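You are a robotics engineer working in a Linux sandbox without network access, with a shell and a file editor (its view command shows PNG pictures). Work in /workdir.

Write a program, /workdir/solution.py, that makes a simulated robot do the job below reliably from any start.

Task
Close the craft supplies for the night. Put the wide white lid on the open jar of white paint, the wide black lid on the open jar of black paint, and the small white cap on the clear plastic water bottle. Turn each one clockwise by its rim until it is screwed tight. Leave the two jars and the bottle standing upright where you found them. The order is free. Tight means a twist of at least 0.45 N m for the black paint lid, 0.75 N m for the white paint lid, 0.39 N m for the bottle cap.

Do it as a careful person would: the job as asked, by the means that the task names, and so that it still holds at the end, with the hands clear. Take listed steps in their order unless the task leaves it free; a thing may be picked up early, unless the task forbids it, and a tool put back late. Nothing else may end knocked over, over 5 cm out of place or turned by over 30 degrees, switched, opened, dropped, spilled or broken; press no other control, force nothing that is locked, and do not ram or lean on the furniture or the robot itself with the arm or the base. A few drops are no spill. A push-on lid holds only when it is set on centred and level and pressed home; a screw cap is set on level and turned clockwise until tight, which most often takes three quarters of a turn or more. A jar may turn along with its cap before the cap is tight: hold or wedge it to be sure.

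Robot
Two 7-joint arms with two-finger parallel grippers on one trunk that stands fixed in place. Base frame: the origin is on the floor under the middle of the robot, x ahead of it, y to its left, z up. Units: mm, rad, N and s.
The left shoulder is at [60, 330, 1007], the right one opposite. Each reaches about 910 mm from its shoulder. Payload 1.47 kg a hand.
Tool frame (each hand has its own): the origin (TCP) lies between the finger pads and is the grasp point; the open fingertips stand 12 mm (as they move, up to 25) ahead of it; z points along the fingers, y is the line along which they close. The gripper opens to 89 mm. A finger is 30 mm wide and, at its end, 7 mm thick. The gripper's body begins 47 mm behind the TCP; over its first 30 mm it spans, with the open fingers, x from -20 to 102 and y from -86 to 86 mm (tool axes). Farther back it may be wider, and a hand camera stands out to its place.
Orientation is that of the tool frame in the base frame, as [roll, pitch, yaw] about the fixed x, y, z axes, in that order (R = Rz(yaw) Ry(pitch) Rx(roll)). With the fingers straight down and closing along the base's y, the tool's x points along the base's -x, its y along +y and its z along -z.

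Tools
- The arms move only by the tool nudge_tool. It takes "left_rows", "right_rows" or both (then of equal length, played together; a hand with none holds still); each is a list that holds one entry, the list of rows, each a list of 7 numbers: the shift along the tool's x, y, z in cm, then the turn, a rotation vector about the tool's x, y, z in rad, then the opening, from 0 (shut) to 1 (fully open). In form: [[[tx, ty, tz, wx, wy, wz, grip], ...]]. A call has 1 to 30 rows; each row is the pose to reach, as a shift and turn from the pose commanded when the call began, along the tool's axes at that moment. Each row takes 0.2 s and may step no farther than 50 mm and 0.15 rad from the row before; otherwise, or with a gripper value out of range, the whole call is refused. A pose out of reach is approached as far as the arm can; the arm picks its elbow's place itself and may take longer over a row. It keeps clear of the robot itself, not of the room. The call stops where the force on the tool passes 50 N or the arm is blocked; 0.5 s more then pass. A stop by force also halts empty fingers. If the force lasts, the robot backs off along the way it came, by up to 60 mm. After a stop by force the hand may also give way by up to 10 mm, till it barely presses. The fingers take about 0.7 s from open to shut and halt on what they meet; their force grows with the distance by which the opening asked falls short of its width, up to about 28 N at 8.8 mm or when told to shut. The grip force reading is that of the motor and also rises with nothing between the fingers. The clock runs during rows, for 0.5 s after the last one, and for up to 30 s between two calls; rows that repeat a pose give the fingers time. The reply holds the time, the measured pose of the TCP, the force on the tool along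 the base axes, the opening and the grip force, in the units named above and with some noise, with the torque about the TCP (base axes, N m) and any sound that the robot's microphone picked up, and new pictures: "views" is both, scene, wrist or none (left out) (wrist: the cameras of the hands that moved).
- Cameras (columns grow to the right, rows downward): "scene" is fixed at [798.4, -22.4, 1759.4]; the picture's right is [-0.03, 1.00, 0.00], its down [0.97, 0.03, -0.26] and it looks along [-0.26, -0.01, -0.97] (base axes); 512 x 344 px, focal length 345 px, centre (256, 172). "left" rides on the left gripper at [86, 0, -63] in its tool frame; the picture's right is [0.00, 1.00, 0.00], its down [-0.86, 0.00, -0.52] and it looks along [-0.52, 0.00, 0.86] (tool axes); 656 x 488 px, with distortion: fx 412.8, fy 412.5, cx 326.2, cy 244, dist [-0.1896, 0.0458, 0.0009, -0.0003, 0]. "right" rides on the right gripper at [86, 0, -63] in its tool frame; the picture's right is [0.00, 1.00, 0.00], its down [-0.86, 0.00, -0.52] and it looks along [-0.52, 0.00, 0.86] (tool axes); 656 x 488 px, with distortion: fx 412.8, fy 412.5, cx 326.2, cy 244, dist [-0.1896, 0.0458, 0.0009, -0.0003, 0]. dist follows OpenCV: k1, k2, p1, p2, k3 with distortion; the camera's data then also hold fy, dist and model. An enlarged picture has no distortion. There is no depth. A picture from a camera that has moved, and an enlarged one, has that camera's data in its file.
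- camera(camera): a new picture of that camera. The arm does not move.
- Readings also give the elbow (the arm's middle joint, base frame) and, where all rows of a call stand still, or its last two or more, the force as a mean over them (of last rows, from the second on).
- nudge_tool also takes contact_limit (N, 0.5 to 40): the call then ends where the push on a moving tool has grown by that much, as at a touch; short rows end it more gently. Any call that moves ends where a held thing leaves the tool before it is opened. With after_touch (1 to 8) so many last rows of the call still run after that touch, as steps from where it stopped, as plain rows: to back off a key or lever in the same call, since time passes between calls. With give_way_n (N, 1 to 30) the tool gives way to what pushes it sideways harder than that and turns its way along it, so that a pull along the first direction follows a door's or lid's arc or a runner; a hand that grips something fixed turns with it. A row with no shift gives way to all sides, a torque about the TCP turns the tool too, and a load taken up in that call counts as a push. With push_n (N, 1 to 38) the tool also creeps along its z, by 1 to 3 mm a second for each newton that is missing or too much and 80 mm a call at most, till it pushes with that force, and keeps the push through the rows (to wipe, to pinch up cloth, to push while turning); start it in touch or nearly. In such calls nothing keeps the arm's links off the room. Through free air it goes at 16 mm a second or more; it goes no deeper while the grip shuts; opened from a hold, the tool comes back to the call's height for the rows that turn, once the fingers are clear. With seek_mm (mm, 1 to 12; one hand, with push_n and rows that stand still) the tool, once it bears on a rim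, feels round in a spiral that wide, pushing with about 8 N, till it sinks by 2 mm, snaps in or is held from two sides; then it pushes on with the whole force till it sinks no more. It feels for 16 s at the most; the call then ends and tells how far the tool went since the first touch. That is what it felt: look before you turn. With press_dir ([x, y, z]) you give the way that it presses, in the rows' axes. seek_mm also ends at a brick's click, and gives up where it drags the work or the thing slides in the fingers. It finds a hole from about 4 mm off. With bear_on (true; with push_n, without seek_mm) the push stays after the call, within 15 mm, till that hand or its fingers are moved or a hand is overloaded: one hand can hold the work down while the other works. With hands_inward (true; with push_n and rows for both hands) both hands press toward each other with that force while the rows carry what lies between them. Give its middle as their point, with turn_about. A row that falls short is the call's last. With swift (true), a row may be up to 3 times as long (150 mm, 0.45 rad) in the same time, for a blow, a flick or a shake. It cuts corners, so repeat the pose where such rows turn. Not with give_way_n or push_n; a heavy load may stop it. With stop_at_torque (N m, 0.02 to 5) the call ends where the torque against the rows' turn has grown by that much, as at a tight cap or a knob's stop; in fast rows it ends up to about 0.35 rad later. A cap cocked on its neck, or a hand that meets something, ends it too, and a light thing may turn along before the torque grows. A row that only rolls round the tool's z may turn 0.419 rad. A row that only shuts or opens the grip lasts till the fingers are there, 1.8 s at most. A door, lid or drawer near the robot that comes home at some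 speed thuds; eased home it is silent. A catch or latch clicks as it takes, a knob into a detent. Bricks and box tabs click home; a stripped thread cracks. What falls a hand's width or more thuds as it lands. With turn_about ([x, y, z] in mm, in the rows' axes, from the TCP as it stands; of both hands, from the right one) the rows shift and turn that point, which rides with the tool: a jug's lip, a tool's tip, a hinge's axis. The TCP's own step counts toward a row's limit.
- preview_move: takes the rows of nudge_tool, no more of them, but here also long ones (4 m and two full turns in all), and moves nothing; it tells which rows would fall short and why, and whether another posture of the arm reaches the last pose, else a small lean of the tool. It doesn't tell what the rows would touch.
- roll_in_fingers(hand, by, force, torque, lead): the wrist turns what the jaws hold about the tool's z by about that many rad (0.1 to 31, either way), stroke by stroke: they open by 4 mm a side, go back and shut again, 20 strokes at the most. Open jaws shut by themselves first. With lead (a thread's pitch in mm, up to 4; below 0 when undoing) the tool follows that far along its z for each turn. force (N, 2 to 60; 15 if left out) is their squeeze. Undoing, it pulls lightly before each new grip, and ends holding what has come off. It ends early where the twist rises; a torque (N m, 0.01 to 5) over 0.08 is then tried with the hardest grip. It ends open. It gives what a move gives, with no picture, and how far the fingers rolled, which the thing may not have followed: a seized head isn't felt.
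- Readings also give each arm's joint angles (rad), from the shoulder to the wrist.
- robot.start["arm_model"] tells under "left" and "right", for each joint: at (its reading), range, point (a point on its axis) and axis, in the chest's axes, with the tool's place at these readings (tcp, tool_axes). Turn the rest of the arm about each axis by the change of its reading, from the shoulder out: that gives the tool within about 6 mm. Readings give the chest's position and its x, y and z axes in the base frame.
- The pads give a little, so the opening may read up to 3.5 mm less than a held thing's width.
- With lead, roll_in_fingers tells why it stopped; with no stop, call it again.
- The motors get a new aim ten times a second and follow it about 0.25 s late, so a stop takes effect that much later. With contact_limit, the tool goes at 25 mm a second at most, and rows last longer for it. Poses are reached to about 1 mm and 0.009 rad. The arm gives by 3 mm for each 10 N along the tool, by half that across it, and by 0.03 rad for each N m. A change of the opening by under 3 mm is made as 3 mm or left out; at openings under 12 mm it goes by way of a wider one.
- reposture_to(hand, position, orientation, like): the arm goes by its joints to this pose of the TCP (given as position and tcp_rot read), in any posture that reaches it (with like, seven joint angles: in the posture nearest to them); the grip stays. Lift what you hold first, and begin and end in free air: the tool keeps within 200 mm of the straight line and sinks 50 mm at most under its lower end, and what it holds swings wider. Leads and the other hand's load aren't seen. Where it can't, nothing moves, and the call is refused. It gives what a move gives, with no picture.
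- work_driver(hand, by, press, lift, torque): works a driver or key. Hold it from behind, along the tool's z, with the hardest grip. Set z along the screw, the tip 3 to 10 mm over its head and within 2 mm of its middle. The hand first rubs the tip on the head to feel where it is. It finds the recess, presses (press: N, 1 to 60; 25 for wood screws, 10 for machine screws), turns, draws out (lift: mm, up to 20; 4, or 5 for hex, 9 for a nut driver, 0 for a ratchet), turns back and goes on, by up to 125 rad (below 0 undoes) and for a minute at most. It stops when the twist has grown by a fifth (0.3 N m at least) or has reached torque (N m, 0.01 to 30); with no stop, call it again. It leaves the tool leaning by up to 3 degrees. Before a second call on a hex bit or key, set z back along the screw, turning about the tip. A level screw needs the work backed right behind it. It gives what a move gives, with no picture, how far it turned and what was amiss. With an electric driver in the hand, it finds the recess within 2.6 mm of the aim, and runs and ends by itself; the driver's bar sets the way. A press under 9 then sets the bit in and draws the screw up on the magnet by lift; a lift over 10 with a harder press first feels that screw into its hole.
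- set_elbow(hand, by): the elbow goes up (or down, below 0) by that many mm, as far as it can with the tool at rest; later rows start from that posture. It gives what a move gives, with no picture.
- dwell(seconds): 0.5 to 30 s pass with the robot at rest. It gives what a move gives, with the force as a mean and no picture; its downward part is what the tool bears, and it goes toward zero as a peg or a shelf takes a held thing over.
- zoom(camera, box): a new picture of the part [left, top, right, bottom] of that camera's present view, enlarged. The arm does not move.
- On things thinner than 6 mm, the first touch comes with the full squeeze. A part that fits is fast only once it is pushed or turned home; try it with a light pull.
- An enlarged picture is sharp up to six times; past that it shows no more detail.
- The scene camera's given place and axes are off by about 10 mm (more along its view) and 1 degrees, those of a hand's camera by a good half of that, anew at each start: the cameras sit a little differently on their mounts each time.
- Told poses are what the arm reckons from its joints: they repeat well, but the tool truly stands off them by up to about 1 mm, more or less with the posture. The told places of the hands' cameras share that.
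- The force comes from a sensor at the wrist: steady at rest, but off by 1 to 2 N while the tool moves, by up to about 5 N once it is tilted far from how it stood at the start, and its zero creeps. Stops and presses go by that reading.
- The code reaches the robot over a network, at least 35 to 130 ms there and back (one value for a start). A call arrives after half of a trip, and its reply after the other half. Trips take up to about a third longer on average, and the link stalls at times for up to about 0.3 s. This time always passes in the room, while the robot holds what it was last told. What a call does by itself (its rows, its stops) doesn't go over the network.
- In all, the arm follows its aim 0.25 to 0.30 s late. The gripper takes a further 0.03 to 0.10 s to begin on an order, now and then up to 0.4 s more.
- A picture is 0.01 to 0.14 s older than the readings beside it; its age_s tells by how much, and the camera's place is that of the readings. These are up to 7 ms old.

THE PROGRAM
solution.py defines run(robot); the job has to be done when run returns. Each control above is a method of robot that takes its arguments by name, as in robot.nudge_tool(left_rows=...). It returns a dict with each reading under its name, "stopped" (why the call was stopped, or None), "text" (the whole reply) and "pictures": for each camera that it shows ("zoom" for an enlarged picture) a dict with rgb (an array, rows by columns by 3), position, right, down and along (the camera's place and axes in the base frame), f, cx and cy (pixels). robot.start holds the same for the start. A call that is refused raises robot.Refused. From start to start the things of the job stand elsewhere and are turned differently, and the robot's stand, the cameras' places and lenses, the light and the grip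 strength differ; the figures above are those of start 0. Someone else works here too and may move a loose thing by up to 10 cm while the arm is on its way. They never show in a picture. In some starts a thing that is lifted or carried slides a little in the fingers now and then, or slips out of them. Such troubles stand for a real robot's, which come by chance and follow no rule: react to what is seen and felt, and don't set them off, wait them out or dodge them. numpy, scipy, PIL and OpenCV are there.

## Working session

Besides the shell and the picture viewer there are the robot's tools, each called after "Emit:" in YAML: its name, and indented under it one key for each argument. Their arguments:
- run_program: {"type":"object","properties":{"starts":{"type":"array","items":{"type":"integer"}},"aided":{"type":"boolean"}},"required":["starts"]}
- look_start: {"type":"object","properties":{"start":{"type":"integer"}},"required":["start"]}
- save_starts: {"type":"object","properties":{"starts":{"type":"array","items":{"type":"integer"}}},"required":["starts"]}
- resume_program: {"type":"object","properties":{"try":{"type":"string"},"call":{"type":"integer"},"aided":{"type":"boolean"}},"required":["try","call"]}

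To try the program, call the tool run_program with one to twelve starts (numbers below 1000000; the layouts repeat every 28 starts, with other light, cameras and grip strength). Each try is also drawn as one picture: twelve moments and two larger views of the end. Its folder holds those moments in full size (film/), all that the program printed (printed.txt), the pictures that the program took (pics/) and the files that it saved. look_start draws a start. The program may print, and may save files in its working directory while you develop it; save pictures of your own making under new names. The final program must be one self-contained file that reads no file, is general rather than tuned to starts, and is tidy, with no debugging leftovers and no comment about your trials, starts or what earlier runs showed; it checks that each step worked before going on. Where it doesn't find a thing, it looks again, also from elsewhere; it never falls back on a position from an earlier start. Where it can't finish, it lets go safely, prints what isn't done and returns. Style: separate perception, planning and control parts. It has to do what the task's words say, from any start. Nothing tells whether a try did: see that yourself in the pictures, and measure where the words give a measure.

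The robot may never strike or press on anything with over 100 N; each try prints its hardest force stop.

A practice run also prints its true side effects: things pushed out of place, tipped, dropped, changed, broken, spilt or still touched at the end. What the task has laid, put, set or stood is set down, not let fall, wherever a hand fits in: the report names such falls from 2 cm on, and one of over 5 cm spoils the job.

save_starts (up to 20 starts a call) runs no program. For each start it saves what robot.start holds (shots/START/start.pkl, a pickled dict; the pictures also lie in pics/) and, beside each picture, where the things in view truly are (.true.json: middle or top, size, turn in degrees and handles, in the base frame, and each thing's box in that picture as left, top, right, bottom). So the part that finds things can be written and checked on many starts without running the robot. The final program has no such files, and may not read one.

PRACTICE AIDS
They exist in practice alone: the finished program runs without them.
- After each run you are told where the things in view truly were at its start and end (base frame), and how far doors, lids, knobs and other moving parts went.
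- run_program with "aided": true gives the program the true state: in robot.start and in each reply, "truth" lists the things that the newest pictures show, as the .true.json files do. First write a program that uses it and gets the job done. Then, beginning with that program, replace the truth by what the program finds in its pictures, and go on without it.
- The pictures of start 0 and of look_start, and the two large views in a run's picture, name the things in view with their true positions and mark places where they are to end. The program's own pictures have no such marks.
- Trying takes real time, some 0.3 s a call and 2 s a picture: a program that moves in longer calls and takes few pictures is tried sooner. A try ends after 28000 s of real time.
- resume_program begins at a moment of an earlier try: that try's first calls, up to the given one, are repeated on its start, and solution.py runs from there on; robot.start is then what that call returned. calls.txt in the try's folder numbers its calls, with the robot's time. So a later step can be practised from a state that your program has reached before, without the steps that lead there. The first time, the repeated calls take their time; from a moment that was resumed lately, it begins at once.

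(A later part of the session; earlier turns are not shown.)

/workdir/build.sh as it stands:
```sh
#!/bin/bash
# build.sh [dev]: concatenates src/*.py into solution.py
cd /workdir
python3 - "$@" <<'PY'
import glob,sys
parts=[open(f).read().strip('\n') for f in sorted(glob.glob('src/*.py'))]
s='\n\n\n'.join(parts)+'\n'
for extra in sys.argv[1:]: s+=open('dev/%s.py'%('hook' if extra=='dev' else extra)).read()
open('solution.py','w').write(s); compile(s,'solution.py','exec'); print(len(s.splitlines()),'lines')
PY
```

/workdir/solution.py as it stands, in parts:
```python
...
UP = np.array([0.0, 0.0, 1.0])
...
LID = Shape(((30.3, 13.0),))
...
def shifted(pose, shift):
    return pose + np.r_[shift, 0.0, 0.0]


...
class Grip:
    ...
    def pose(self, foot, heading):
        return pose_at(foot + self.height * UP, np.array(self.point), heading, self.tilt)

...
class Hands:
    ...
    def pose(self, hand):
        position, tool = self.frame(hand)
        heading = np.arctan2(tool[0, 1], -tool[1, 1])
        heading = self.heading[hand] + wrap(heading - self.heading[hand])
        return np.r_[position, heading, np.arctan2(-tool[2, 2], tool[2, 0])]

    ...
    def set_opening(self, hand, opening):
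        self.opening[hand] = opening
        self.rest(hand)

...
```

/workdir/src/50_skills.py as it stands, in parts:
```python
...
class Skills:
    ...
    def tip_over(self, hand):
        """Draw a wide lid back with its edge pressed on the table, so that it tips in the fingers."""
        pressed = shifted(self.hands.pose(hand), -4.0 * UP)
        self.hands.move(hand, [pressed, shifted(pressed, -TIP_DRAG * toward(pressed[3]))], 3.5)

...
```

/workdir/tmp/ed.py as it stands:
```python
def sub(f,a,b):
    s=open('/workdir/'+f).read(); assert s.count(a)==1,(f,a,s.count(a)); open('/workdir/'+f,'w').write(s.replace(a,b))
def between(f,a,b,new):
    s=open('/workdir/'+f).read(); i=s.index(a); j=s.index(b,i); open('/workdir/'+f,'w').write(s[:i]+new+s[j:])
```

```bash
cd /workdir && cat src/60_job.py; cat dev/x9.py; cat dev/hook.py; grep -h -B3 -A3 MOVEFAIL runs/039_*/log.txt | cut -c1-260 | head -60
```

```text
# =============================================================================
# The job
# =============================================================================

class Work:
    """Looks, does the next step that can be done, clears the hands, and looks again.

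    For each container that has been carried, places tells where it was found and
    turns how far it has been turned since.
    """
    PATIENCE = 10

    def __init__(self, robot):
        self.skills = Skills(robot)
        self.planner = self.skills.planner
        self.mishaps = Trouble, robot.Refused
        self.room = None
        self.tight, self.unseen = set(), set()
        self.places, self.turns = {}, Counter()
        self.failures = Counter()

    def do(self):
        for hand in HANDS:
            self.skills.park(hand)
        self.skills.calibrate()
        for _ in range(50):
            self.look()
            plan = self.choose()
            if plan is None:
                return
            self.attempt(plan)

    def attempt(self, plan):
        closing = isinstance(plan, Closing)
        first = plan.hold if closing else plan.pick
        try:
            {Closing: self.close, Carry: self.carry, Tumble: self.tumble}[type(plan)](plan)
        except self.mishaps as mishap:
            print(f"Trying again, because {mishap}.")
            self.failures[first.name] += 1
            if not isinstance(mishap, Slip):
                self.planner.failed += [grasp for grasp in (first, plan.pick) if grasp]
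        self.clear_hands(other(first.hand) if closing else first.hand)

    def look(self):
        """Survey the table.  A container that is not found again is still kept clear of."""
        room = self.skills.survey()
        self.unseen = set(LID_OF) - set(room.feet)
        for name in self.unseen & set(self.room.feet if self.room else ()):
            room = room.moved(name, self.room.feet[name])
        self.room = room

    def clear_hands(self, first):
        """Take both hands home; if one is in the other's way, in the other order."""
        for leader in (first, first, other(first), first):
            try:
                for hand in (leader, other(leader)):
                    self.skills.withdraw(hand, self.room)
                return
            except self.mishaps as mishap:
                print(f"Trying again, because {mishap}.")
        raise Trouble("the hands cannot be taken home")

    def misplaced(self):
        return [name for name, place in self.places.items()
                if np.linalg.norm((self.room.feet[name] - place)[:2]) > 12.0 or abs(self.turns[name]) > rad(15)]

    def choose(self):
        """The next plan, or None.  Failing that, the clutter is taken to be lower, and then old plans are tried again."""
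        for self.room.clutter.tallest in reversed(Clutter.LEVELS):
            plan = next(filter(None, self.plans()), None)
            if plan:
                return plan
        if not self.planner.failed:
            return None
        self.planner.failed = []
        return self.choose()

    def plans(self):
        """The best first: finish what is begun, work in place before carrying, and the jars before the bottle."""
        room, away = self.room, self.misplaced()
        for name in UPTURNED.values():
            if name in room.feet and self.failures[name] < self.PATIENCE:
                yield self.planner.plan_tumble(name, room)
        jobs = [job for job in JOBS if job.container not in self.tight and job.container in room.feet
                and (job.lid in room.feet or job.container in self.skills.closed)
                and self.failures[job.container] < self.PATIENCE]
        for name in away:
            if name not in [job.container for job in jobs] and self.failures[name] < 2 * self.PATIENCE:
                yield self.planner.plan_return(name, self.places[name], self.turns[name], room)
        for group in ([job for job in jobs if job.container in away],
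                      *([job for job in jobs if job.container not in away and SHAPES[job.container] == shape]
                        for shape in (JAR, BOTTLE))):
            yield from (self.planner.plan_closing(job, room) for job in group)
            yield from (self.planner.plan_work_spot(job, room) for job in group)

    def close(self, plan):
        try:
            self.skills.close(plan, self.room)
        finally:
            if plan.job.container in self.skills.closed:
                self.room = self.room.without(plan.job.lid)
        self.tight.add(plan.job.container)

    def carry(self, plan):
        """Carry a container, and keep its first place and its turn in mind."""
        pick = plan.pick
        foot = self.skills.reach(pick, self.room, plan.way)
        self.places.setdefault(pick.name, np.r_[foot[:2], self.room.table])
        try:
            self.skills.carry(plan)
        finally:
            pose = self.skills.hands.pose(pick.hand)
            self.turns[pick.name] += pose[3] - pick.heading
            self.room = self.room.moved(pick.name, np.r_[pick.grip.foot(pose)[:2], self.room.table])

    def tumble(self, plan):
        """Turn a lid over.  Only the next look tells whether that worked, so each try counts as a failure."""
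        self.skills.tumble(plan, self.room)
        self.failures[plan.pick.name] += 1
        self.room = self.room.moved(plan.pick.name, plan.spot)

    def left_undone(self):
        return ([f"the {job.lid} is not screwed tight" for job in JOBS if job.container not in self.tight]
                + [f"the {name} is not back in its place" for name in self.misplaced()]
                + [f"the {name} is not seen to stand upright" for name in sorted(self.unseen)])


def run(robot):
    work = Work(robot)
    try:
        work.do()
    except Exception as mishap:
        print(f"Giving up, because {mishap}.")
        with suppress(*work.mishaps):
            work.skills.let_go()
    undone = work.left_undone()
    print("Not done: " + "; ".join(undone) + "." if undone else "All three lids are screwed tight.")


def _run(robot):
    w=Work(robot); S=w.skills
    for hand in HANDS: S.park(hand)
    S.calibrate(); w.look()
    for lid in UPTURNED:
        plan=next(filter(None,(w.planner.plan_tumble(lid,w.room) for w.room.clutter.tallest in (50,32,16))),None); G['room']=w.room; G['carried']=(lid,)
        if plan: w.attempt(plan); w.look()
        for i in range(3):
            plan=w.choose()
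            if not isinstance(plan,Tumble): break
            w.attempt(plan); w.look()
        print('Trying done',lid,[n for n in w.room.feet if lid in n],i)
_to=Skills.tip_over
def tip_over(s,hand):
    _to(s,hand); F=s.hands.readings[hand+'_ft_force']; s.eyes.hand_view(hand); n=s.loads[hand].name; t=G['truth'].get(n.replace('upturned ',''))
    print('Trying tip',n,t and t['tilt'],F,s.hands.readings[hand+'_grip_force'])
Skills.tip_over=tip_over


# ---- development hooks -------------------------------------------------------
import pickle, time, traceback
np.set_printoptions(precision=1, suppress=True, linewidth=220)
NAMES={'white paint jar':'white jar','black paint jar':'black jar','water bottle':'bottle','white paint lid':'white lid','black paint lid':'black lid','bottle cap':'cap'}
import builtins
def print(*a,**k):
    k.pop('file',None)
    with open('log.txt','a') as f: builtins.print(*a,file=f,**k)
    if a and isinstance(a[0],str) and a[0].split(' ')[0] in ('Trying','Giving','Not','All','CRASH'): builtins.print(*a)
G={'n':0,'truth':{},'calls':0}
def T(): return 'c%d t%.0f'%(G['calls'],G['H'].readings['time_s'])
def true(name):
    t=G['truth'].get(name); return t and 'TRUE %s yaw %s tilt %s z %s'%(t['centre'][:2],t['yaw'],t['tilt'],t['foot_top_z'])
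def tfoot(name):
    t=G['truth'].get(name); return np.array([*t['centre'][:2],t['foot_top_z'][0]]) if t else np.full(3,np.nan)
class Spy:
    def __init__(s,r): s.r=r; s.start=r.start; s.Refused=r.Refused
    def __getattr__(s,k):
        f=getattr(s.r,k)
        def g(**a):
            rep=f(**a); G['calls']+=1
            if rep.get('pictures'): G['pic']=list(rep['pictures'].values())[0]
            if rep.get('truth'):
                tr=rep['truth']['things'] if isinstance(rep['truth'],dict) else rep['truth']
                if rep.get('pictures'): G['truth']={NAMES[t['name']]:t for t in tr if t['name'] in NAMES} if k=='camera' else {**G['truth'],**{NAMES[t['name']]:t for t in tr if t['name'] in NAMES}}
            snd=[v for kk,v in rep.items() if 'sound' in kk and v]
            if snd: print('   SOUND',snd,T())
            if rep.get('stopped') and 'contact_limit' not in a and 'stop_at_torque' not in a: print('   STOP',rep['stopped'],T())
            return rep
        return g
def wrapm(cls,name,after=None,before=None):
    f=getattr(cls,name)
    def g(self,*a,**k):
        t=time.time()
        if before: before(self,*a)
        r=f(self,*a,**k); G['dt']=time.time()-t
        if after: after(self,r,*a)
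        return r
    setattr(cls,name,g)
def keep(tag,**k):
    G['n']+=1; p={kk:v for kk,v in G['pic'].items()}; pickle.dump(dict(pic=p,errors=G['E'].errors,table=G['E'].table,truth=G['truth'],**k),open('%02d_%s.pkl'%(G['n'],tag),'wb'))
def init_hook(self,r,robot): G['H'],G['E'],G['S']=self.hands,self.eyes,self
wrapm(Skills,'__init__',init_hook)
wrapm(Eyes,'calibrate',lambda s,r,*a:print('calibrated table %.1f'%s.table,s.errors['left'][:3],s.errors['right'][:3],T()))
def survey_hook(s,r):
    print('survey',{n:(np.round(f[:2]).tolist(),round(float(np.linalg.norm((f-tfoot(n))[:2])),1)) for n,f in r.feet.items()},T())
    G['n']+=1; pickle.dump(dict(table=r.table,feet=r.feet,clutter=r.clutter.__dict__,closed=set(s.closed),scene=G['scene'],errors=s.eyes.errors),open('%02d_survey.pkl'%G['n'],'wb'))
wrapm(Skills,'survey',survey_hook)
_op=overhead_picture
def overhead_picture(views,table):
    p=_op(views,table)
    if len(views)>1: G['scene']={**p,'rgb':p['rgb'].round().astype(np.uint8)}
    return p
def choose_hook(s,r):
    if r:
        p=r; d=np.degrees; G["room"]=s.room; G["carried"]=() if isinstance(p,Closing) else (p.pick.name,); r=[(p.hold if isinstance(p,Closing) else p.pick).name]
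        if isinstance(p,Closing): print('== close',r[0],'hold',p.hold.hand,'%.0f t%.0f'%(d(p.hold.heading),d(p.hold.grip.tilt)),'lean %.0f'%(d(p.grip.tilt)-90),'stroke',d(p.stroke),'pick',p.pick and '%.0f'%d(p.pick.heading),end='')
        else: print('== '+type(p).__name__.lower(),r[0],p.pick.hand,'t%.0f'%d(p.pick.grip.tilt),d([p.pick.heading,p.way[-1][3]]),'to',p.pick.grip.foot(p.way[-1])[:2],'lift %.0f'%(p.pick.grip.foot(p.way[0])[2]-s.room.table),len(p.way),end='')
        print(' tallest',s.room.clutter.tallest,'plan %.1fs'%G['dt'])
wrapm(Work,'choose',choose_hook)
_fn=fit_near
def fit_near(view,looks,guess,reach):
    f=_fn(view,looks,guess,reach); G['score']=np.nan if f is None else fit_scores(view,looks,lattice(f,np.eye(3),1.,.25)).max(); G['seen']=f; G['guess']=guess
    if f is None: keep('notfound',guess=guess,reach=reach)
    return f
wrapm(Eyes,'locate',lambda s,r,h,n,c,g:print('  locate',n,'moved',r-g,'err',r-tfoot(n),'score %.2f'%G['score']))
def reach_hook(s,r,p,room,*a):
    dq=np.abs(s.hands.joints(p.hand)-p.joints).max()
    if dq>0.15: print('DEVIATE %.2f'%dq,p.hand,np.round(s.hands.joints(p.hand),2).tolist(),np.round(p.joints,2).tolist())
def play_hook(s,r,h,*a):
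    if 'room' not in G: return
    sp=link_spheres(*G['S'].planner.arms[h].frames(s.joints(h))[2:])
    room=G['room'].without(*G.get('carried',()))
    if not room.is_clear(sp,0.0,0.0) and G.get('near')!=G['n']:
        G['near']=G['n']; print('NEAR',h,[m for m in (-5,-10,-20) if not room.is_clear(sp,m,m)],T())
wrapm(Hands,'play',play_hook)
wrapm(Hands,'rise',lambda s,r,h,z:print('RISE',h,s.pose(h),T()))
_mv0=Hands.move
def _move(s,hand,wps,*a):
    p0=s.pose(hand)
    try: return _mv0(s,hand,wps,*a)
    except Trouble:
        with np.printoptions(precision=2): print('MOVEFAIL from',p0,'to',np.array(wps)[-1],'ended',s.pose(hand),s.joints(hand),[l for l in s.readings['text'].splitlines() if not l.startswith(('left_','right_','chest','time'))])
        raise
Hands.move=_move
wrapm(Skills,'reach',reach_hook,lambda s,*a:G.update(pecks=[],weights=[],turned=0))
def shut_hook(s,r,h,name):
    if G.get('lastshut')!=(name,len(G['pecks'])>0): print('  grasped',name,'w',s.hands.width(h),'gf',s.hands.readings[h+'_grip_force'],'F',s.hands.readings[h+'_ft_force'],T())
    G['lastshut']=(name,len(G['pecks'])>0)
wrapm(Skills,'shut_on',shut_hook)
wrapm(Hands,'weigh',lambda s,r,h:G['weights'].append(r))
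wrapm(Eyes,'sag',lambda s,r,h,n,c,f:print('  sag',r,'true %.0f'%(f-tfoot(n))[2]))
def again_hook(s,r,h,n,f):
    S=G['S']; l=S.loads[h]; keep('hover',frame=S.hands.frame(h),hand=h,name=l.name,grip=(l.grip.height,l.grip.tilt,l.grip.point),taken_at=l.taken_at)
    G['rim']=np.r_[r[:2],l.grip.foot(l.taken_at)[2]+SHAPES[n].height]; t=G['truth'].get(l.name)
    if t: print('  held',l.name,'slid',np.r_[t['centre'][:2],np.mean(t['foot_top_z'])-l.grip.shape.height/2]-l.grip.foot(S.hands.pose(h)),'tilt',t['tilt'],T())
wrapm(Eyes,'look_again',again_hook)
wrapm(Skills,'tap',lambda s,r,*a:G['pecks'].append(r-G['rim']))
_so=Skills.set_on
def set_on(s,plan,foot):
    job=plan.job
    try: return _so(s,plan,foot)
    finally: print('  SETON',job.lid,'pecks',len(G['pecks'])-2,'at',G['pecks'][-1][:2] if G['pecks'] else '','z',np.array([p[2] for p in G['pecks']]),T())
Skills.set_on=set_on
wrapm(Hands,'twist',lambda s,r,h,a:G.setdefault('tw',[]).append(r))
def stroke_hook(s,r,h,a,sw):
    G['turned']+=np.degrees(G['h0']-s.hands.pose(h)[3]); G.setdefault('strokes',[]).append((round(s.hands.readings[h+'_wrist_torque'][2]-G['tw'][-1],2),s.hands.readings[h+'_ft_force'][2],int(r)))
wrapm(Skills,'stroke',stroke_hook,lambda s,h,*a:G.update(h0=s.hands.pose(h)[3]))
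def tighten_hook(s,r,h,axis,zero,needed,last):
    print('  strokes turned %.0f'%G['turned'],G.pop('strokes',None)); print('  TIGHTEN',r,'needed',needed,'zero %.2f'%zero,' '.join('%.2f'%(t-zero) for t in G['tw']),'F',s.hands.readings[h+'_ft_force'],T())
wrapm(Skills,'tighten',tighten_hook,lambda s,*a:G.update(tw=[]))
wrapm(Skills,'set_down',lambda s,r,h:print('  set down',s.around[h][1],'weights',np.array(G['weights'][1:])-G['weights'][:1],T()))
_run=run
def run(robot):
    t=time.time()
    try: _run(Spy(robot))
    except Exception: print('CRASH',traceback.format_exc())
    print('END',T(),'real %.0f'%(time.time()-t))
  grasped black lid w 60.0 gf 27.9 F [-0.4, 1.0, 1.3] c54 t83
Trying   lies 180 [-27. -33.   0.]
Trying (0, 15) tilt 77 [3.8, 7.4, 15.7] 27.1 z -1.5
MOVEFAIL from [ 485.3  -188.8   791.8     1.05    0.45] to [ 510.87 -141.5   822.91    1.04    2.06] ended [ 506.4  -147.6   811.1     1.03    2.09] [ 0.67  0.6  -0.2   1.68 -0.15  1.33 -0.48] ["right joints allow a turn about the tool's z of: [4.363, -2.793]"
CRASH Traceback (most recent call last):
  File "solution.py", line 1877, in run
    try: _run(Spy(robot))
--
  grasped black lid w 60.0 gf 27.8 F [0.4, 0.3, -0.1] c54 t75
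Trying   lies 180 [ 13. -38.   0.]
Trying (0, 15) tilt 89 [-6.5, 6.8, 15.1] 27.9 z -0.5
MOVEFAIL from [558.6  -63.8  791.6    2.17   0.47] to [528.08 -22.16 821.08   2.16   2.06] ended [532.7  -30.3  811.2    2.15   2.08] [ 0.61  0.57  0.15  1.76 -0.69  1.04 -0.98] ["right joints allow a turn about the tool's z of: [5.061, -2.269]"]
CRASH Traceback (most recent call last):
  File "solution.py", line 1877, in run
    try: _run(Spy(robot))
--
  grasped black lid w 60.7 gf 27.5 F [-0.5, 0.1, 2.8] c54 t76
Trying   lies 180 [-32. -23.   0.]
Trying (0, 15) tilt 88 [9.4, 4.6, 15.7] 27.2 z 1.1
MOVEFAIL from [ 510.2  -173.    792.      0.42    0.45] to [ 559.61 -151.29  820.14    0.42    2.06] ended [ 554.4  -154.8   807.6     0.41    2.1 ] [ 0.41  0.82 -0.08  1.29  0.02  1.56 -0.09] ["right joints allow a turn about the tool's z of: [3.491, -3.316]"
CRASH Traceback (most recent call last):
  File "solution.py", line 1877, in run
    try: _run(Spy(robot))
```

```bash
cd /workdir && cat dev/x7.py; ls runs | tail -20; grep -h "Trying" runs/038_*/log.txt | cut -c1-200; grep -n "TIP_DRAG\|SWING" src/*.py
```

```text
VARIANTS=[(0,15),(0,15),(0,12),(0,18),(4,9),(4,9),(0,15),(0,15)]
def _run(robot):
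    w=Work(robot); S=w.skills; H=S.hands
    for hand in HANDS: S.park(hand)
    S.calibrate(); w.look(); lid='black lid'
    plan=w.planner.plan_tumble(lid,w.room); hand=plan.pick.hand; heading=plan.way[-1][3]; lying,on_edge=tumble_grips(LID)
    S.reach(plan.pick,w.room,plan.way); S.pitch(plan.pick,plan.way,on_edge,plan.spot); S.release(hand); H.rest(hand)
    for soft,press in VARIANTS:
        H.move(hand,[backed(H.pose(hand),30),backed(lying.pose(plan.spot,heading),40)]); S.eyes.hand_view(hand); t=G['truth'][lid]; foot=np.r_[t['centre'][:2],w.room.table]
        print('Trying   lies',t['tilt'],foot-plan.spot)
        if 20<t['tilt']<160: return
        H.move(hand,[backed(lying.pose(foot,heading),40),lying.pose(foot,heading)],12.); S.around[hand]=0
        S.pitch(plan.pick,[lying.pose(foot+40*UP,heading),plan.way[-1]],on_edge,plan.spot)
        if soft: H.set_opening(hand,2*LID.radius-soft)
        p=H.pose(hand); H.play(hand,[p]*5+list(densify([p,shifted(p,-20*toward(heading))],2.5)),push_n=press,press_dir=(-H.frame(hand)[1][2]).tolist())
        F=H.readings[hand+'_ft_force']; S.eyes.hand_view(hand); print('Trying',(soft,press),'tilt',G['truth'][lid]['tilt'],F,H.readings[hand+'_grip_force'],'z %.1f'%(on_edge.foot(H.pose(hand))[2]-w.room.table))
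        S.release(hand); H.rest(hand)
036_start68
036_start69
036_start70
036_start71
036_start72
036_start73
036_start74
036_start75
037_start66
037_start71
037_start73
037_start76
037_start77
037_start78
038_start71
038_start76
038_start78
039_start71
039_start76
039_start78
Trying   lies 180 [-28. -30.   0.]
Trying (4, 4) tilt 59 [2.2, 0.5, 0.8] 8.3 z -1.6
Trying   lies 0 [-23. -35.   0.]
Trying (0, 8) tilt 124 [0.7, 1.2, 6.8] 27.8 z -2.7
Trying   lies 180 [-10. -27.   0.]
Trying (4, 6) tilt 60 [-0.4, -0.5, 4.9] 7.3 z -1.9
Trying   lies 0 [-15. -25.   0.]
Trying (5, 5) tilt 109 [1.8, 2.5, 2.3] 11.7 z -1.4
Trying   lies 180 [-22. -39.   0.]
Trying (3, 4) tilt 62 [0.4, 0.0, 0.9] 4.0 z -2.8
Trying   lies 0 [-16. -28.   0.]
Trying (4, 3) tilt 102 [1.8, 1.8, 1.2] 9.2 z -0.0
Trying   lies 180 [-25. -42.   0.]
Trying (5, 7) tilt 88 [2.9, 4.6, 5.7] 10.9 z -1.3
Trying   lies 180 [12. 19.  0.]
Trying (4, 5) tilt 60 [-0.2, 0.6, 1.7] 9.4 z -1.9
Trying   lies 180 [ 15. -40.   0.]
Trying (4, 4) tilt 55 [-0.4, 0.0, 2.1] 11.8 z -5.0
Trying   lies 0 [ 20. -41.   0.]
Trying (0, 8) tilt 119 [-3.1, 1.9, 9.5] 27.4 z -5.1
Trying   lies 180 [ 23. -29.   0.]
Trying (4, 6) tilt 56 [0.2, 1.1, 4.8] 11.9 z -4.5
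Trying   lies 0 [ 30. -33.   0.]
Trying (5, 5) tilt 115 [-1.2, 1.3, 5.2] 14.0 z -3.8
Trying   lies 180 [ 17. -34.   0.]
Trying (3, 4) tilt 68 [0.2, 0.6, 4.9] 9.7 z -2.5
Trying   lies 0 [ 18. -41.   0.]
Trying (4, 3) tilt 90 [-1.0, 0.9, 5.2] 11.8 z -1.0
Trying   lies 180 [ 32. -43.   0.]
Trying (5, 7) tilt 54 [0.2, 0.6, 4.8] 17.5 z -5.8
Trying   lies 0 [ 20. -23.   0.]
Trying (4, 5) tilt 123 [-1.3, 1.1, 3.0] 11.4 z -4.8
Trying   lies 180 [-31. -24.   0.]
Trying (4, 4) tilt 90 [2.8, 2.3, 5.0] 9.0 z 2.8
Trying   lies 180 [15.  6.  0.]
Trying (0, 8) tilt 59 [2.4, 1.0, 9.3] 28.3 z -1.0
Trying   lies 0 [-40. -19.   0.]
Trying (4, 6) tilt 128 [0.9, 0.2, 2.5] 11.7 z -1.5
Trying   lies 180 [-33. -14.   0.]
Trying (5, 5) tilt 59 [0.7, 1.8, 3.2] 14.6 z -1.1
Trying   lies 0 [-46. -17.   0.]
Trying (3, 4) tilt 124 [-0.5, 0.2, 0.0] 6.8 z -1.4
Trying   lies 180 [-36. -13.   0.]
Trying (4, 3) tilt 59 [1.4, 1.1, 1.7] 12.3 z -0.7
Trying   lies 0 [-24. -11.   0.]
Trying (5, 7) tilt 128 [-0.8, 0.2, 4.9] 15.9 z -2.6
Trying   lies 180 [-33. -14.   0.]
Trying (4, 5) tilt 54 [1.2, 0.8, 2.6] 12.4 z -2.1
src/30_plan.py:191:SWING = 25.0
src/30_plan.py:192:TIP_DRAG = 20.0
src/30_plan.py:500:        sweep += [grip.pose(spot + rise * UP, heading) for grip in second for rise in (SWING, 4.0)]
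src/30_plan.py:502:        sweep.append(shifted(sweep[0], -TIP_DRAG * toward(heading)))
src/50_skills.py:204:            way = [grip.pose(foot + SWING * UP, heading) for grip in second]
src/50_skills.py:220:        self.hands.move(hand, [pressed, shifted(pressed, -TIP_DRAG * toward(pressed[3]))], 3.5)
```

```bash
cd /workdir && cat src/00_head.py src/30_plan.py
```

```text
"""Screw the lids onto two paint jars and the cap onto a water bottle.

One hand holds a container on the table from the side while the other sets the
lid on and turns it by its rim, stroke by stroke, up to a measured twist.  A
container that cannot be worked on where it stands is carried to a free spot and
put back afterwards.

Units are mm, rad, N and N m.  A pose is [x, y, z, heading, tilt]: the TCP's
place, the bearing of the hand's camera side, and how far the fingers point below
the horizontal.  The fingers always close along a level line.
"""
from collections import Counter
from contextlib import suppress
from copy import copy
from dataclasses import dataclass, field, replace
from functools import cache, cached_property
from itertools import product

import cv2
import numpy as np
from scipy import ndimage
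from scipy.optimize import least_squares
from scipy.spatial.distance import cdist
from scipy.spatial.transform import Rotation

HANDS = ("left", "right")
UP = np.array([0.0, 0.0, 1.0])
FULL_OPENING = 88.8
WORK_AREA = ((230.0, 990.0), (-420.0, 420.0))
USUAL_TABLE_HEIGHT = 760.0
rad = np.radians


class Trouble(Exception):
    """A step did not go as planned."""


class Slip(Trouble):
    """A thing slid in the fingers, through no fault of the plan."""


# =============================================================================
# The things of the job
# =============================================================================

@dataclass(frozen=True)
class Shape:
    """A round thing; its outline is a stack of (radius, top height) cylinders."""
    outline: tuple
    weight: float = 0.0

    @property
    def radius(self):
        return self.outline[0][0]

    @property
    def height(self):
        return self.outline[-1][1]


JAR = Shape(((31.0, 54.0), (27.3, 66.0)), weight=1.3)
BOTTLE = Shape(((32.0, 140.0), (24.0, 160.0), (16.0, 188.0)), weight=3.2)
LID = Shape(((30.3, 13.0),))
CAP = Shape(((16.0, 16.0),))


@dataclass(frozen=True)
class Job:
    container: str
    lid: str
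    twist: float


JOBS = (Job("black jar", "black lid", 0.45),
        Job("white jar", "white lid", 0.75),
        Job("bottle", "cap", 0.39))
LID_OF = {job.container: job.lid for job in JOBS}
UPTURNED = {job.lid: f"upturned {job.lid}" for job in JOBS}
THINGS = {"black jar": JAR, "white jar": JAR, "bottle": BOTTLE,
          "black lid": LID, "white lid": LID, "cap": CAP}
SHAPES = {**THINGS, **{name: THINGS[lid] for lid, name in UPTURNED.items()}}


def closed_height(container):
    return SHAPES[container].height + 4.0


# =============================================================================
# Geometry
# =============================================================================

def other(hand):
    return HANDS[1 - HANDS.index(hand)]


def wrap(angle):
    return (angle + np.pi) % (2 * np.pi) - np.pi


def bearing(vector):
    return float(np.arctan2(vector[1], vector[0]))


def toward(heading):
    return np.array([np.cos(heading), np.sin(heading), 0.0])


def unit(vector):
    return vector / np.linalg.norm(vector, axis=-1, keepdims=True)


def axes_of(heading, tilt):
    """The tool's axes as the columns of a matrix; also takes arrays."""
    ch, sh, ct, st = np.cos(heading), np.sin(heading), np.cos(tilt), np.sin(tilt)
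    x = np.stack([ch * st, sh * st, ct + 0 * ch], -1)
    z = np.stack([ch * ct, sh * ct, -st + 0 * ch], -1)
    return np.stack([x, np.cross(z, x), z], -1)


def pose_at(point, in_tool, heading, tilt):
    """The pose that brings a point of the tool frame to a point of the room."""
    return np.r_[np.asarray(point) - axes_of(heading, tilt) @ in_tool, heading, tilt]


def shifted(pose, shift):
    return pose + np.r_[shift, 0.0, 0.0]


def backed(pose, distance):
    return shifted(pose, -distance * axes_of(*pose[3:])[:, 2])


def swung(pose, centre, angle):
    """The pose turned about the upright line through centre."""
    turn = Rotation.from_rotvec(angle * UP).as_matrix()[:2, :2]
    return np.r_[centre[:2] + turn @ (pose[:2] - centre[:2]), pose[2], pose[3] + angle, pose[4]]


def densify(waypoints, step=30.0, turn=0.12):
    """Poses in small steps along straight legs, without the first waypoint."""
    legs = []
    for a, b in zip(waypoints[:-1], waypoints[1:]):
        count = max(np.linalg.norm((b - a)[:3]) / step, np.linalg.norm((b - a)[3:]) / turn, 1)
        legs.append(np.linspace(a, b, int(np.ceil(count)) + 1)[1:])
    return np.vstack(legs)


def fingertip(opening):
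    """How far the fingertips stand ahead of the TCP: they move on an arc."""
    return float(np.sqrt(51.4 ** 2 - (opening / 2 - 10.3) ** 2) - 26.5)


# =============================================================================
# Planning
# =============================================================================

MAST_PLACE = (-150.0, 0.0, 0.0)
MAST_RADIUS = 33.0
LEAST_BEND = 0.5


class Arm:
    """An arm's kinematics.  It follows a path as the robot does: by least joint motion."""

    def __init__(self, start, hand):
        model = start["arm_model"][hand]
        chest, turn = np.array(start["chest position"]), np.array(start["chest axes"]).T
        self.zero = np.array(model["at"])
        self.limits = np.array(model["range"])
        self.axes = unit(np.array(model["axis"]) @ turn.T)
        self.points = np.array(model["point"]) @ turn.T + chest
        self.tcp = turn @ model["tcp"] + chest
        self.tool = turn @ np.array(model["tool_axes"]).T
        self.cross = np.cross(np.eye(3), self.axes[:, None, :])
        self.shoulder, self.mast = self.points[0], chest + turn @ MAST_PLACE
        self.side = np.sign(self.shoulder[1])
        self.home = np.r_[self.shoulder + [270.0, 70.0 * self.side, 70.0], 0.0, rad(70)]
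        self.home_joints = self.solve(np.array([0, -0.6, 0, 2.3, 0, 1.1, 0.0]), self.home, 60)[0]
        self.lookouts = [np.r_[self.shoulder + [ahead, -inward * self.side, 70.0], -self.side * rad(turn), rad(tilt)]
                         for ahead, inward, turn, tilt in ((500, 80, 10, 25), (460, 160, 50, 30), (340, 30, 60, 35))]

    def frames(self, joints):
        """The TCP, the tool's axes, and each joint's axis and a point on it."""
        angle = (joints - self.zero)[:, None, None]
        turns = np.eye(3) + np.sin(angle) * self.cross + (1 - np.cos(angle)) * self.cross @ self.cross
        shifts = self.points - (turns @ self.points[:, :, None])[:, :, 0]
        turn, shift = np.eye(3), np.zeros(3)
        axes, points = np.empty((7, 3)), np.empty((7, 3))
        for i in range(7):
            axes[i], points[i] = turn @ self.axes[i], turn @ self.points[i] + shift
            turn, shift = turn @ turns[i], shift + turn @ shifts[i]
        return turn @ self.tcp + shift, turn @ self.tool, axes, points

    def solve(self, joints, pose, rounds=5):
        """The joints nearest to the given ones that reach the pose, with their frames."""
        goal = axes_of(*pose[3:])
        for _ in range(rounds):
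            tcp, tool, axes, points = self.frames(joints)
            turn = goal @ tool.T
            error = np.r_[(pose[:3] - tcp) / 300, (turn - turn.T)[[2, 0, 1], [1, 2, 0]] / 2]
            if np.abs(error).max() < 3e-3:
                return joints, axes, points
            arms = (tcp - points) / 300
            moves = axes[:, [1, 2, 0]] * arms[:, [2, 0, 1]] - axes[:, [2, 0, 1]] * arms[:, [1, 2, 0]]
            jacobian = np.hstack([moves, axes])
            step = jacobian @ np.linalg.solve(jacobian.T @ jacobian + 3e-4 * np.eye(6), error)
            joints = joints + step * min(1.0, 0.3 / np.abs(step).max())
        return None

    def leeway(self, joints, links):
        """The least of the links' gaps to the mast, in mm, and the joints' to their ends, in hundredths of a rad."""
        to_end = min((joints - self.limits[:, 0]).min(), (self.limits[:, 1] - joints).min(), joints[3] - LEAST_BEND)
        to_mast = (np.hypot(*(links[:, :2] - self.mast[:2]).T) - links[:, 3]).min() - MAST_RADIUS
        return min(100 * to_end, to_mast)

    def follow(self, joints, waypoints, room, margin=12.0):
        """The joints with which the arm ends a way, or None if it can't go it with a margin to spare."""
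        swept, least = [], min(margin, self.leeway(joints, link_spheres(*self.frames(joints)[2:])) - 1.0)
        for pose in densify(waypoints):
            found = self.solve(joints, pose)
            if found is None or np.abs(found[0] - joints).max() > 0.45:
                return None
            joints = found[0]
            swept.append(link_spheres(*found[1:]))
            if self.leeway(joints, swept[-1]) < least:
                return None
        return joints if room.is_clear(np.vstack(swept), margin, 0.4 * margin) else None

    def spheres(self, joints, opening):
        """The whole arm with its column and its hand."""
        tcp, tool, axes, points = self.frames(joints)
        hand = hand_spheres(opening)
        column = [np.r_[self.shoulder - depth * UP, 90.0] for depth in (0, 70, 140, 210)]
        return np.vstack([*column, link_spheres(axes, points), np.c_[hand[:, :3] @ tool.T + tcp, hand[:, 3]]])

    def radial(self, point):
        """The heading that points from the shoulder to the point."""
        return bearing(np.asarray(point)[:2] - self.shoulder[:2])


# Spheres that cover the links: the joint that they ride on, their shift along the forearm and along
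# that joint's axis, and their radius.
LINK_SPHERES = np.array([(5, 0, -22, 50), (5, 0, 15, 48), (5, 0, 60, 48), (5, 50, 64, 42), (5, 100, 48, 46),
                         (5, 145, 18, 50), (5, 200, 0, 54), (5, 255, 0, 54), (5, 310, 0, 58),
                         (3, 0, -25, 60), (3, 0, 60, 62), (3, -70, 75, 52)])


def link_spheres(axes, points):
    """Rows of [x, y, z, radius] that cover the links from the shoulder to the flange."""
    joints, along, across, radii = LINK_SPHERES.T
    shoulder, elbow, wrist, flange = points[[1, 3, 5, 6]]
    axes = axes * np.sign(axes[4] @ (elbow - wrist))  # the arms are mirror images
    motor = flange + axes[6] * ((wrist - flange) @ axes[6])
    centres = [*(points[joints] + along[:, None] * axes[4] + across[:, None] * axes[joints]),
               motor, motor + 0.25 * (motor - flange), (motor + wrist) / 2,
               *(shoulder + part * (elbow - shoulder) for part in (0.25, 0.5, 0.75))]
    return np.c_[centres, [*radii, 46, 48, 54, 66, 66, 66]]


def hand_spheres(opening):
    """Rows of [x, y, z, radius] in the tool frame that cover the gripper and its camera."""
    half, tip, knuckle = opening / 2, fingertip(opening), 48 + 0.34 * opening
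    rows = []
    for side in (-1, 1):
        rows += [(x, side * (half + 3.5), tip - 3.5, 3.5) for x in (-11.5, -4, 4, 11.5)]
        rows += [(x, side * (half + 6.5), tip - back, 7) for x in (-8, 8) for back in (17, 30, 43)]
        rows += [(0, side * knuckle, -58, 11), (0, side * (half + 12 + knuckle) / 2, -42, 11)]
        rows += [(x, side * y, -59, 13) for x in (-14, 14) for y in (13, 39)]
        rows += [(0, side * 23, z, radius) for z, radius in ((-78, 32), (-105, 34), (-130, 36))]
        rows += [(-50, side * 8, z, 9) for z in (-92, -111)]
    rows += [(0, 0, -165, 42), (0, 0, -190, 42), (94, 0, -83, 20), (72, 0, -102, 9), (52, 0, -114, 9)]
    return np.array(rows, float)


def placed(spheres, poses):
    """Spheres of the tool frame at each of the poses, as one list."""
    poses = np.atleast_2d(poses)
    centres = spheres[:, :3] @ axes_of(poses[:, 3], poses[:, 4]).transpose(0, 2, 1) + poses[:, None, :3]
    return np.c_[centres.reshape(-1, 3), np.tile(spheres[:, 3], len(poses))]


@dataclass(frozen=True)
class Grip:
    """How a hand takes an upright thing: its axis, at a height, lies at a point of the tool."""
    shape: Shape
    height: float
    tilt: float
    point: tuple
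    opening: float
    standoff: float

    def pose(self, foot, heading):
        return pose_at(foot + self.height * UP, np.array(self.point), heading, self.tilt)

    def foot(self, pose):
        """Where the held thing's foot is, with the hand at a pose."""
        return pose[:3] + axes_of(*pose[3:]) @ self.point - self.height * UP

    def load(self):
        """Spheres in the tool frame that cover the held thing."""
        rows, bottom = [], 0.0
        for radius, top in self.shape.outline:
            rows += [((radius - 6) * np.cos(a), (radius - 6) * np.sin(a), z - self.height, 6.5)
                     for z in np.linspace(bottom + 6.5, top - 6.5, int((top - bottom) / 30) + 2)
                     for a in np.linspace(0, 2 * np.pi, 10, endpoint=False)]
            bottom = top
        rows = np.array(rows)
        return np.c_[rows[:, :3] @ axes_of(0.0, self.tilt) + self.point, rows[:, 3]]

    def loaded_hand(self):
        return np.vstack([hand_spheres(2 * self.shape.radius), self.load()])


def lid_grip(shape, lean, off_middle=7.0):
    """The pads' ends on the rim; the hand leans to its camera's side."""
    across = min(off_middle, 25 * lean)
    dip = (15 - across) * np.sin(lean)
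    ahead = fingertip(2 * shape.radius) - (shape.height / 2 - 1.0 - dip) / np.cos(lean)
    return Grip(shape, shape.height / 2, np.pi / 2 + lean, (across, 0.0, ahead), 2 * shape.radius + 20, 65.0)


def tumble_grips(shape):
    """The grips that turn a lid over: lying, then pitched onto its edge.  A cap is taken anew and pitched again."""
    def pitched(grip, height):
        return replace(grip, tilt=grip.tilt - np.pi / 2, height=height)

    lying = lid_grip(shape, rad(28), min(7.0, shape.radius - 16.0))
    anew = replace(lying, height=shape.radius, point=(-6.0, 0.0, fingertip(2 * shape.radius) - 4.0))
    return [lying, pitched(lying, shape.radius), *([anew, pitched(anew, lying.height)] if shape == CAP else [])]


def body_grip(shape, height, tilt, ahead=10.0):
    return Grip(shape, height, rad(tilt), (0.0, 0.0, ahead), FULL_OPENING, 90.0)


HOLDS = {JAR: [body_grip(JAR, 30, 23, 12)],
         BOTTLE: [body_grip(BOTTLE, 95, 10), body_grip(BOTTLE, 75, 20)]}
CARRIES = {JAR: [body_grip(JAR, 36, tilt) for tilt in (90, 70, 50)] + [body_grip(JAR, 32, 30)],
           BOTTLE: [body_grip(BOTTLE, 95, tilt) for tilt in (10, 20)]}
LEANS = {LID: [rad(20), rad(28)], CAP: [rad(20), rad(10)]}
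HOVER = 28.0
LID_LIFT = 40.0
SWING = 25.0
TIP_DRAG = 20.0
CARRY_LIFTS = (12.0, 24.0, 40.0)


@dataclass
class Room:
    """What a moving hand has to keep clear of."""
    table: float
    feet: dict
    clutter: "Clutter"
    robot: np.ndarray = field(default_factory=lambda: np.zeros((0, 4)))

    def without(self, *names):
        return replace(self, feet={n: f for n, f in self.feet.items() if n not in names})

    def moved(self, name, foot):
        return replace(self, feet={**self.feet, name: foot})

    def beside(self, spheres):
        return replace(self, robot=spheres)

    def is_clear(self, spheres, margin, floor=-0.5):
        centres, radii = spheres[:, :3], spheres[:, 3]
        heights = centres[:, 2] - self.table
        if (heights - radii).min() < floor:
< truncated lines 369-381 >
...tres < high)).all(1)]
            gaps = cdist(near[:, :3], self.robot[:, :3]) - near[:, 3:] - self.robot[:, 3]
            fingers = (near[:, 3:] < 8) & (self.robot[:, 3] < 8)
            if (gaps < np.where(fingers, 0.0, max(margin, 12.0))).any():
                return False
        return True


@dataclass
class Route:
    """Waypoints that an arm can follow, and the joints with which it arrives."""
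    waypoints: list
    joints: np.ndarray


def check_route(arm, joints, waypoints, body, room, margin):
    """The route, if the arm can follow it with the given spheres at its tool, else None."""
    if not room.is_clear(placed(body, densify(waypoints, 20.0)), margin):
        return None
    joints = arm.follow(joints, waypoints, room)
    return None if joints is None else Route(list(waypoints), joints)


def find_route(arm, joints, start, goal, body, room, level=False):
    """A way between two poses: straight, over a higher level or round by the side."""
    def at_height(pose, z):
        return np.r_[pose[:2], max(z, pose[2]), pose[3:]]

    def detours():
        yield []
        top, middle = max(start[2], goal[2]), (start + goal) / 2
        if not level:
            for rise in (0, 50, 110, 180):
                yield [at_height(start, top + rise), at_height(goal, top + rise)]
                yield [at_height(goal, goal[2] + rise + 40)]
            for back, rise in product((70, 140), (30, 110)):
                yield [shifted(backed(goal, back), rise * UP)]
                yield [shifted(backed(start, back), rise * UP)]
        for distance, angle in product((70, 140, 210), np.arange(8) * np.pi / 4):
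            aside = distance * toward(angle)
            yield [shifted(middle, aside)]
            yield [shifted(start, aside), shifted(goal, aside)]
            yield [shifted(start, aside)]
            yield [shifted(goal, aside)]

    ends = placed(body, [start, goal])
    margins = [m for m in (22.0, 12.0, 5.0) if room.is_clear(ends, m)]
    for margin in margins[:2]:
        for vias in detours():
            route = check_route(arm, joints, [start, *vias, goal], body, room, margin)
            if route:
                return route
    return None


def within_reach(arm, pose):
    """A quick test on the wrist's distance from the shoulder."""
    along = axes_of(*pose[3:])[:, 2]
    behind = pose[:3] - 247 * along - arm.shoulder
    lengthwise = behind @ along
    sideways = np.linalg.norm(behind - lengthwise * along)
    return 170 < np.hypot(lengthwise, sideways - 76) < 643


def headings_about(middle, spread, step=15):
    """Headings round the given one, the nearest first."""
    return [middle + rad(d) for d in sorted(range(-spread, spread + 1, step), key=abs)]


@dataclass
class Grasp:
    """How a hand takes a thing.  The way leads from its home to the standoff; the joints are those at the grasp."""
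    hand: str
    name: str
    grip: Grip
    heading: float
    way: list
    joints: np.ndarray

    def ends_like(self, hand, standoff):
        gap = standoff - self.way[-1]
        return hand == self.hand and np.linalg.norm(gap[:3]) < 12.0 and np.linalg.norm(gap[3:]) < 0.1


@dataclass
class Closing:
    """How a container is held and its lid turned, from the stroke's first heading to its last.

    The way leads the turning hand over the container: from the pick of the lid,
    or from its home if the lid is on already.
    """
    job: Job
    hold: Grasp
    grip: Grip
    stroke: tuple
    pick: "Grasp | None"
    way: list


@dataclass
class Carry:
    """How a container is taken, and the way along which it is carried once lifted."""
    pick: Grasp
    way: list

    def turn(self):
        return self.way[-1][3] - self.pick.heading


@dataclass
class Tumble:
    """How an upturned lid is taken, and the way on which it is pitched onto its edge over a spot."""
    pick: Grasp
    way: list
    spot: np.ndarray


class Planner:
    """Finds grasps and ways that the arms can manage, leaving out the grasps that have failed."""

    def __init__(self, start):
        self.arms = {hand: Arm(start, hand) for hand in HANDS}
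        self.failed = []

    def with_other_home(self, room, hand):
        arm = self.arms[other(hand)]
        return room.beside(arm.spheres(arm.home_joints, FULL_OPENING))

    def nearer_first(self, point):
        return sorted(HANDS, key=lambda hand: np.linalg.norm(point[:2] - self.arms[hand].shoulder[:2]))

    def plan_grasp(self, hand, grip, name, heading, room):
        arm, goal = self.arms[hand], grip.pose(room.feet[name], heading)
        standoff, body = backed(goal, grip.standoff), hand_spheres(grip.opening)
        if any(grasp.ends_like(hand, standoff) for grasp in self.failed):
            return None
        if not (within_reach(arm, goal) and within_reach(arm, standoff)
                and room.without(name).is_clear(placed(body, densify([standoff, goal], 15.0)), 6.0)):
            return None
        route = find_route(arm, arm.home_joints, arm.home, standoff, body, room)
        last = route and check_route(arm, route.joints, [standoff, goal], body, room.without(name), 6.0)
        return last and Grasp(hand, name, grip, heading, route.waypoints[1:], last.joints)

    def plan_closing(self, job, room):
        """A way to close the container where it stands, or None."""
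        foot, shape = room.feet[job.container], SHAPES[job.container]
        for turner in self.nearer_first(room.feet.get(job.lid, foot)):
            holder = other(turner)
            arm = self.arms[holder]
            grips = [lid_grip(SHAPES[job.lid], lean) for lean in LEANS[SHAPES[job.lid]]]
            grips = [grip for grip in grips if self.may_turn(turner, job, grip, room)]
            for body, heading in product(HOLDS[shape] if grips else (), headings_about(-arm.side * rad(70), 60)):
                hold = self.plan_grasp(holder, body, job.container, heading, self.with_other_home(room, holder))
                for grip in grips if hold else ():
                    closing = self.plan_turning(job, hold, grip, room.beside(arm.spheres(hold.joints, 2 * shape.radius)))
                    if closing:
                        return closing
        return None

    def may_turn(self, hand, job, grip, room):
        """A quick test whether the hand gets over the container and at the lid."""
        arm = self.arms[hand]
        above = room.feet[job.container] + (SHAPES[job.container].height + HOVER) * UP
        if not any(within_reach(arm, grip.pose(above, arm.side * rad(angle))) for angle in (40, 70, 100)):
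            return False
        return job.lid not in room.feet or any(self.picks(hand, job.lid, grip, 0.0, room))

    def picks(self, hand, name, grip, wanted, room):
        """The ways to pick up a lid, those nearest to a heading first."""
        headings = headings_about(self.arms[hand].radial(room.feet[name]), 150)
        for heading in sorted(headings, key=lambda heading: abs(heading - wanted)):
            pick = self.plan_grasp(hand, grip, name, heading, room)
            if pick:
                yield pick

    def plan_turning(self, job, hold, grip, room):
        hand = other(hold.hand)
        arm, rim = self.arms[hand], room.feet[job.container] + SHAPES[job.container].height * UP
        seat = rim - (SHAPES[job.lid].height - 2.5) * UP
        body, free = hand_spheres(grip.opening), room.without(job.container, job.lid)
        for sweep, middle in product((rad(80), rad(55), rad(35)), headings_about(hold.heading, 30)):
            stroke = middle + sweep / 2, middle - sweep / 2
            turning = [grip.pose(seat, heading) for heading in np.linspace(*stroke, 9)]
            hover = grip.pose(rim + HOVER * UP, stroke[0])
            poses = [hover, *turning, *(backed(pose, grip.standoff) for pose in turning)]
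            if not (all(within_reach(arm, pose) for pose in poses) and free.is_clear(placed(body, poses), 10.0)):
                continue
            entry = find_route(arm, arm.home_joints, arm.home, hover, body, room.without(job.lid))
            if not (entry and check_route(arm, entry.joints, [hover, *turning], body, free, 10.0)):
                continue
            if job.lid not in room.feet:
                return Closing(job, hold, grip, stroke, None, entry.waypoints[1:])
            for pick in self.picks(hand, job.lid, grip, stroke[0], room):
                route = plan_lid_carry(arm, pick.joints, grip.pose(room.feet[job.lid], pick.heading), hover,
                                       grip, room.without(job.lid))
                if route and check_route(arm, route.joints, [hover, *turning], body, free, 10.0):
                    return Closing(job, hold, grip, stroke, pick, route.waypoints[1:])
        return None

    def plan_carry(self, name, spot, turns, room):
        """A way to take a container to a spot, turned by one of the given angles, or None."""
        foot = room.feet[name]

        @cache
        def grasp(hand, grip, heading, at_spot):
            clear = self.with_other_home(room.moved(name, spot if at_spot else foot), hand)
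            return self.plan_grasp(hand, grip, name, heading, clear)

        for lift, grip, hand in product(CARRY_LIFTS, CARRIES[SHAPES[name]], self.nearer_first((foot + spot) / 2)):
            arm = self.arms[hand]
            outward = np.linalg.norm(spot - arm.shoulder) > np.linalg.norm(foot - arm.shoulder)
            for far, turn in product(headings_about(arm.radial(spot if outward else foot), 90), turns):
                first, last = (far - turn, far) if outward else (far, far + turn)
                if grasp(hand, grip, far, outward) and grasp(hand, grip, first, False) and grasp(hand, grip, last, True):
                    pick = grasp(hand, grip, first, False)
                    route = plan_level_carry(arm, pick.joints, grip.pose(foot, first), grip.pose(spot, last),
                                             lift, grip, self.with_other_home(room, hand).without(name))
                    if route:
                        return Carry(pick, route.waypoints)
        return None

    def free_spots(self, name, room):
        """Bare places between the arms, those with most room and shortest way first."""
        spots = []
        for x, y in product(np.arange(380.0, 621, 40), np.arange(-160.0, 161, 40)):
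            spot = np.array([x, y, room.table])
            gap = min([np.linalg.norm((foot - spot)[:2]) - SHAPES[n].radius
                       for n, foot in room.feet.items() if n != name]
                      + [room.clutter.bare_radius(spot)])
            way = np.linalg.norm(spot - room.feet[name])
            if gap > 55 and way > 30:
                spots.append((0.3 * way + 0.2 * abs(y) - min(gap, 130), tuple(spot)))
        return [np.array(spot) for _, spot in sorted(spots)]

    def plan_work_spot(self, job, room):
        """A way to take the container to a spot where it can be closed and from where it can be put back, or None."""
        name = job.container
        for spot in self.free_spots(name, room):
            there = room.moved(name, spot)
            carry = self.plan_closing(job, there) and self.plan_carry(name, spot, rad([0, 25, -25, 50, -50]), room)
            if carry and self.plan_return(name, room.feet[name], carry.turn(), there.without(job.lid)):
                return carry
        return None

    def plan_return(self, name, place, turned, room):
        """A way to put a container back as it stood, or None."""
        return self.plan_carry(name, place, rad([0, 10, -10]) - turned, room)

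    def plan_tumble(self, name, room):
        """A way to turn a lid over at a free spot, or None."""
        foot, lying = room.feet[name], tumble_grips(SHAPES[name])[0]
        body, rooms = hand_spheres(lying.opening), {hand: self.with_other_home(room, hand) for hand in HANDS}
        picks = [pick for hand in self.nearer_first(foot)
                 for pick in self.picks(hand, name, lying, self.arms[hand].radial(foot), rooms[hand])]
        spots, turns = self.free_spots(name, room)[:12], rad([0, 45, -45, 90, -90])
        for lift, spot, turn, pick in product((LID_LIFT, 2.5 * LID_LIFT), spots, turns, picks):
            arm, free = self.arms[pick.hand], rooms[pick.hand].without(name)
            start, sweep = lying.pose(foot, pick.heading), tumble_sweep(SHAPES[name], spot, pick.heading + turn)
            if all(within_reach(arm, pose) for pose in sweep) and free.is_clear(placed(body, densify(sweep)), 15.0):
                route = plan_level_carry(arm, pick.joints, start, sweep[0], lift, lying, free)
                joints = route and arm.follow(route.joints, [route.waypoints[-1], *sweep], free, 20.0)
                if joints is not None and find_route(arm, joints, sweep[-1], arm.home, body, free):
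                    return Tumble(pick, route.waypoints, spot)
        return None


def tumble_sweep(shape, spot, heading):
    """The poses through which the hand goes from setting a lid on its edge until it has backed off."""
    _, on_edge, *second = tumble_grips(shape)
    sweep = [on_edge.pose(spot + UP, heading)]
    if second:
        sweep += [grip.pose(spot + rise * UP, heading) for grip in second for rise in (SWING, 4.0)]
    else:
        sweep.append(shifted(sweep[0], -TIP_DRAG * toward(heading)))
    return [*sweep, backed(sweep[-1], on_edge.standoff)]


def plan_lid_carry(arm, joints, start, goal, grip, room):
    """From the table straight up, then on to the goal with the lid in the fingers."""
    raised = shifted(start, LID_LIFT * UP)
    lift = check_route(arm, joints, [start, raised], grip.loaded_hand(), room, 4.0)
    route = lift and find_route(arm, lift.joints, raised, goal, grip.loaded_hand(), room)
    return route and Route([start, *route.waypoints], route.joints)


def plan_level_carry(arm, joints, start, goal, height, grip, room):
    """The lifted part of a way low over the table, round whatever stands there."""
    body, raised, above = grip.loaded_hand(), shifted(start, height * UP), shifted(goal, height * UP)
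    lift = check_route(arm, joints, [start, raised], body, room, 4.0)
    route = lift and find_route(arm, lift.joints, raised, above, body, room, level=True)
    return route and check_route(arm, route.joints, [above, goal], body, room, 4.0) and route


class RimSearch:
    """Where to try a lid next: the odds of each offset at which it might drop over the rim."""
    STEP = 0.25

    def __init__(self):
        line = np.arange(-7.0, 7.1, self.STEP)
        self.offsets = np.stack(np.broadcast_arrays(line[:, None], line, 0.0), -1)
        self.odds = (1 + (self.offsets ** 2).sum(-1) / 5.0) ** -2.5

    def best(self):
        return self.offsets.reshape(-1, 3)[blurred(self.odds, 0.6 / self.STEP).argmax()]

    def missed(self, offset):
        distances = np.linalg.norm((self.offsets - offset)[..., :2], axis=-1)
        self.odds *= 1 - 0.95 * np.exp(-(distances / 1.0) ** 4)
```

```bash
cd /workdir && grep -n "soft" runs/038_start71/solution.py | tail -5; python3 - <<'E'
import sys; sys.path.insert(0,'tmp')
from ed import sub
sub('src/50_skills.py','''        """Draw a wide lid back with its edge pressed on the table, so that it tips in the fingers."""
        pressed = shifted(self.hands.pose(hand), -4.0 * UP)
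''','''        """Draw a wide lid back in a soft grip with its edge pressed on the table, so that it tips in the fingers."""
        self.hands.set_opening(hand, 2 * LID.radius - 4.0)
        pressed = shifted(self.hands.pose(hand), -6.0 * UP)
''')
E
grep -n -A3 "if soft" runs/038_start71/solution.py | cut -c1-250; ./build.sh dev x9
```

```text
338:                            bounds=(-6.0, 6.0), loss="soft_l1")
541:    for loss in ("soft_l1", "cauchy"):
1889:    for soft,press in VARIANTS:
1895:        if soft: H.set_opening(hand,2*LID.radius-soft)
1897:        F=H.readings[hand+'_ft_force']; S.eyes.hand_view(hand); print('Trying',(soft,press),'tilt',G['truth'][lid]['tilt'],F,H.readings[hand+'_grip_force'],'z %.1f'%(on_edge.foot(H.pose(hand))[2]-w.room.table))
1895:        if soft: H.set_opening(hand,2*LID.radius-soft)
1896-        pressed=shifted(H.pose(hand),-press*UP); H.move(hand,[pressed,shifted(pressed,-20*toward(heading))],3.5)
1897-        F=H.readings[hand+'_ft_force']; S.eyes.hand_view(hand); print('Trying',(soft,press),'tilt',G['truth'][lid]['tilt'],F,H.readings[hand+'_grip_force'],'z %.1f'%(on_edge.foot(H.pose(hand))[2]-w.room.table))
1898-        S.release(hand); H.rest(hand)
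1899 lines
```

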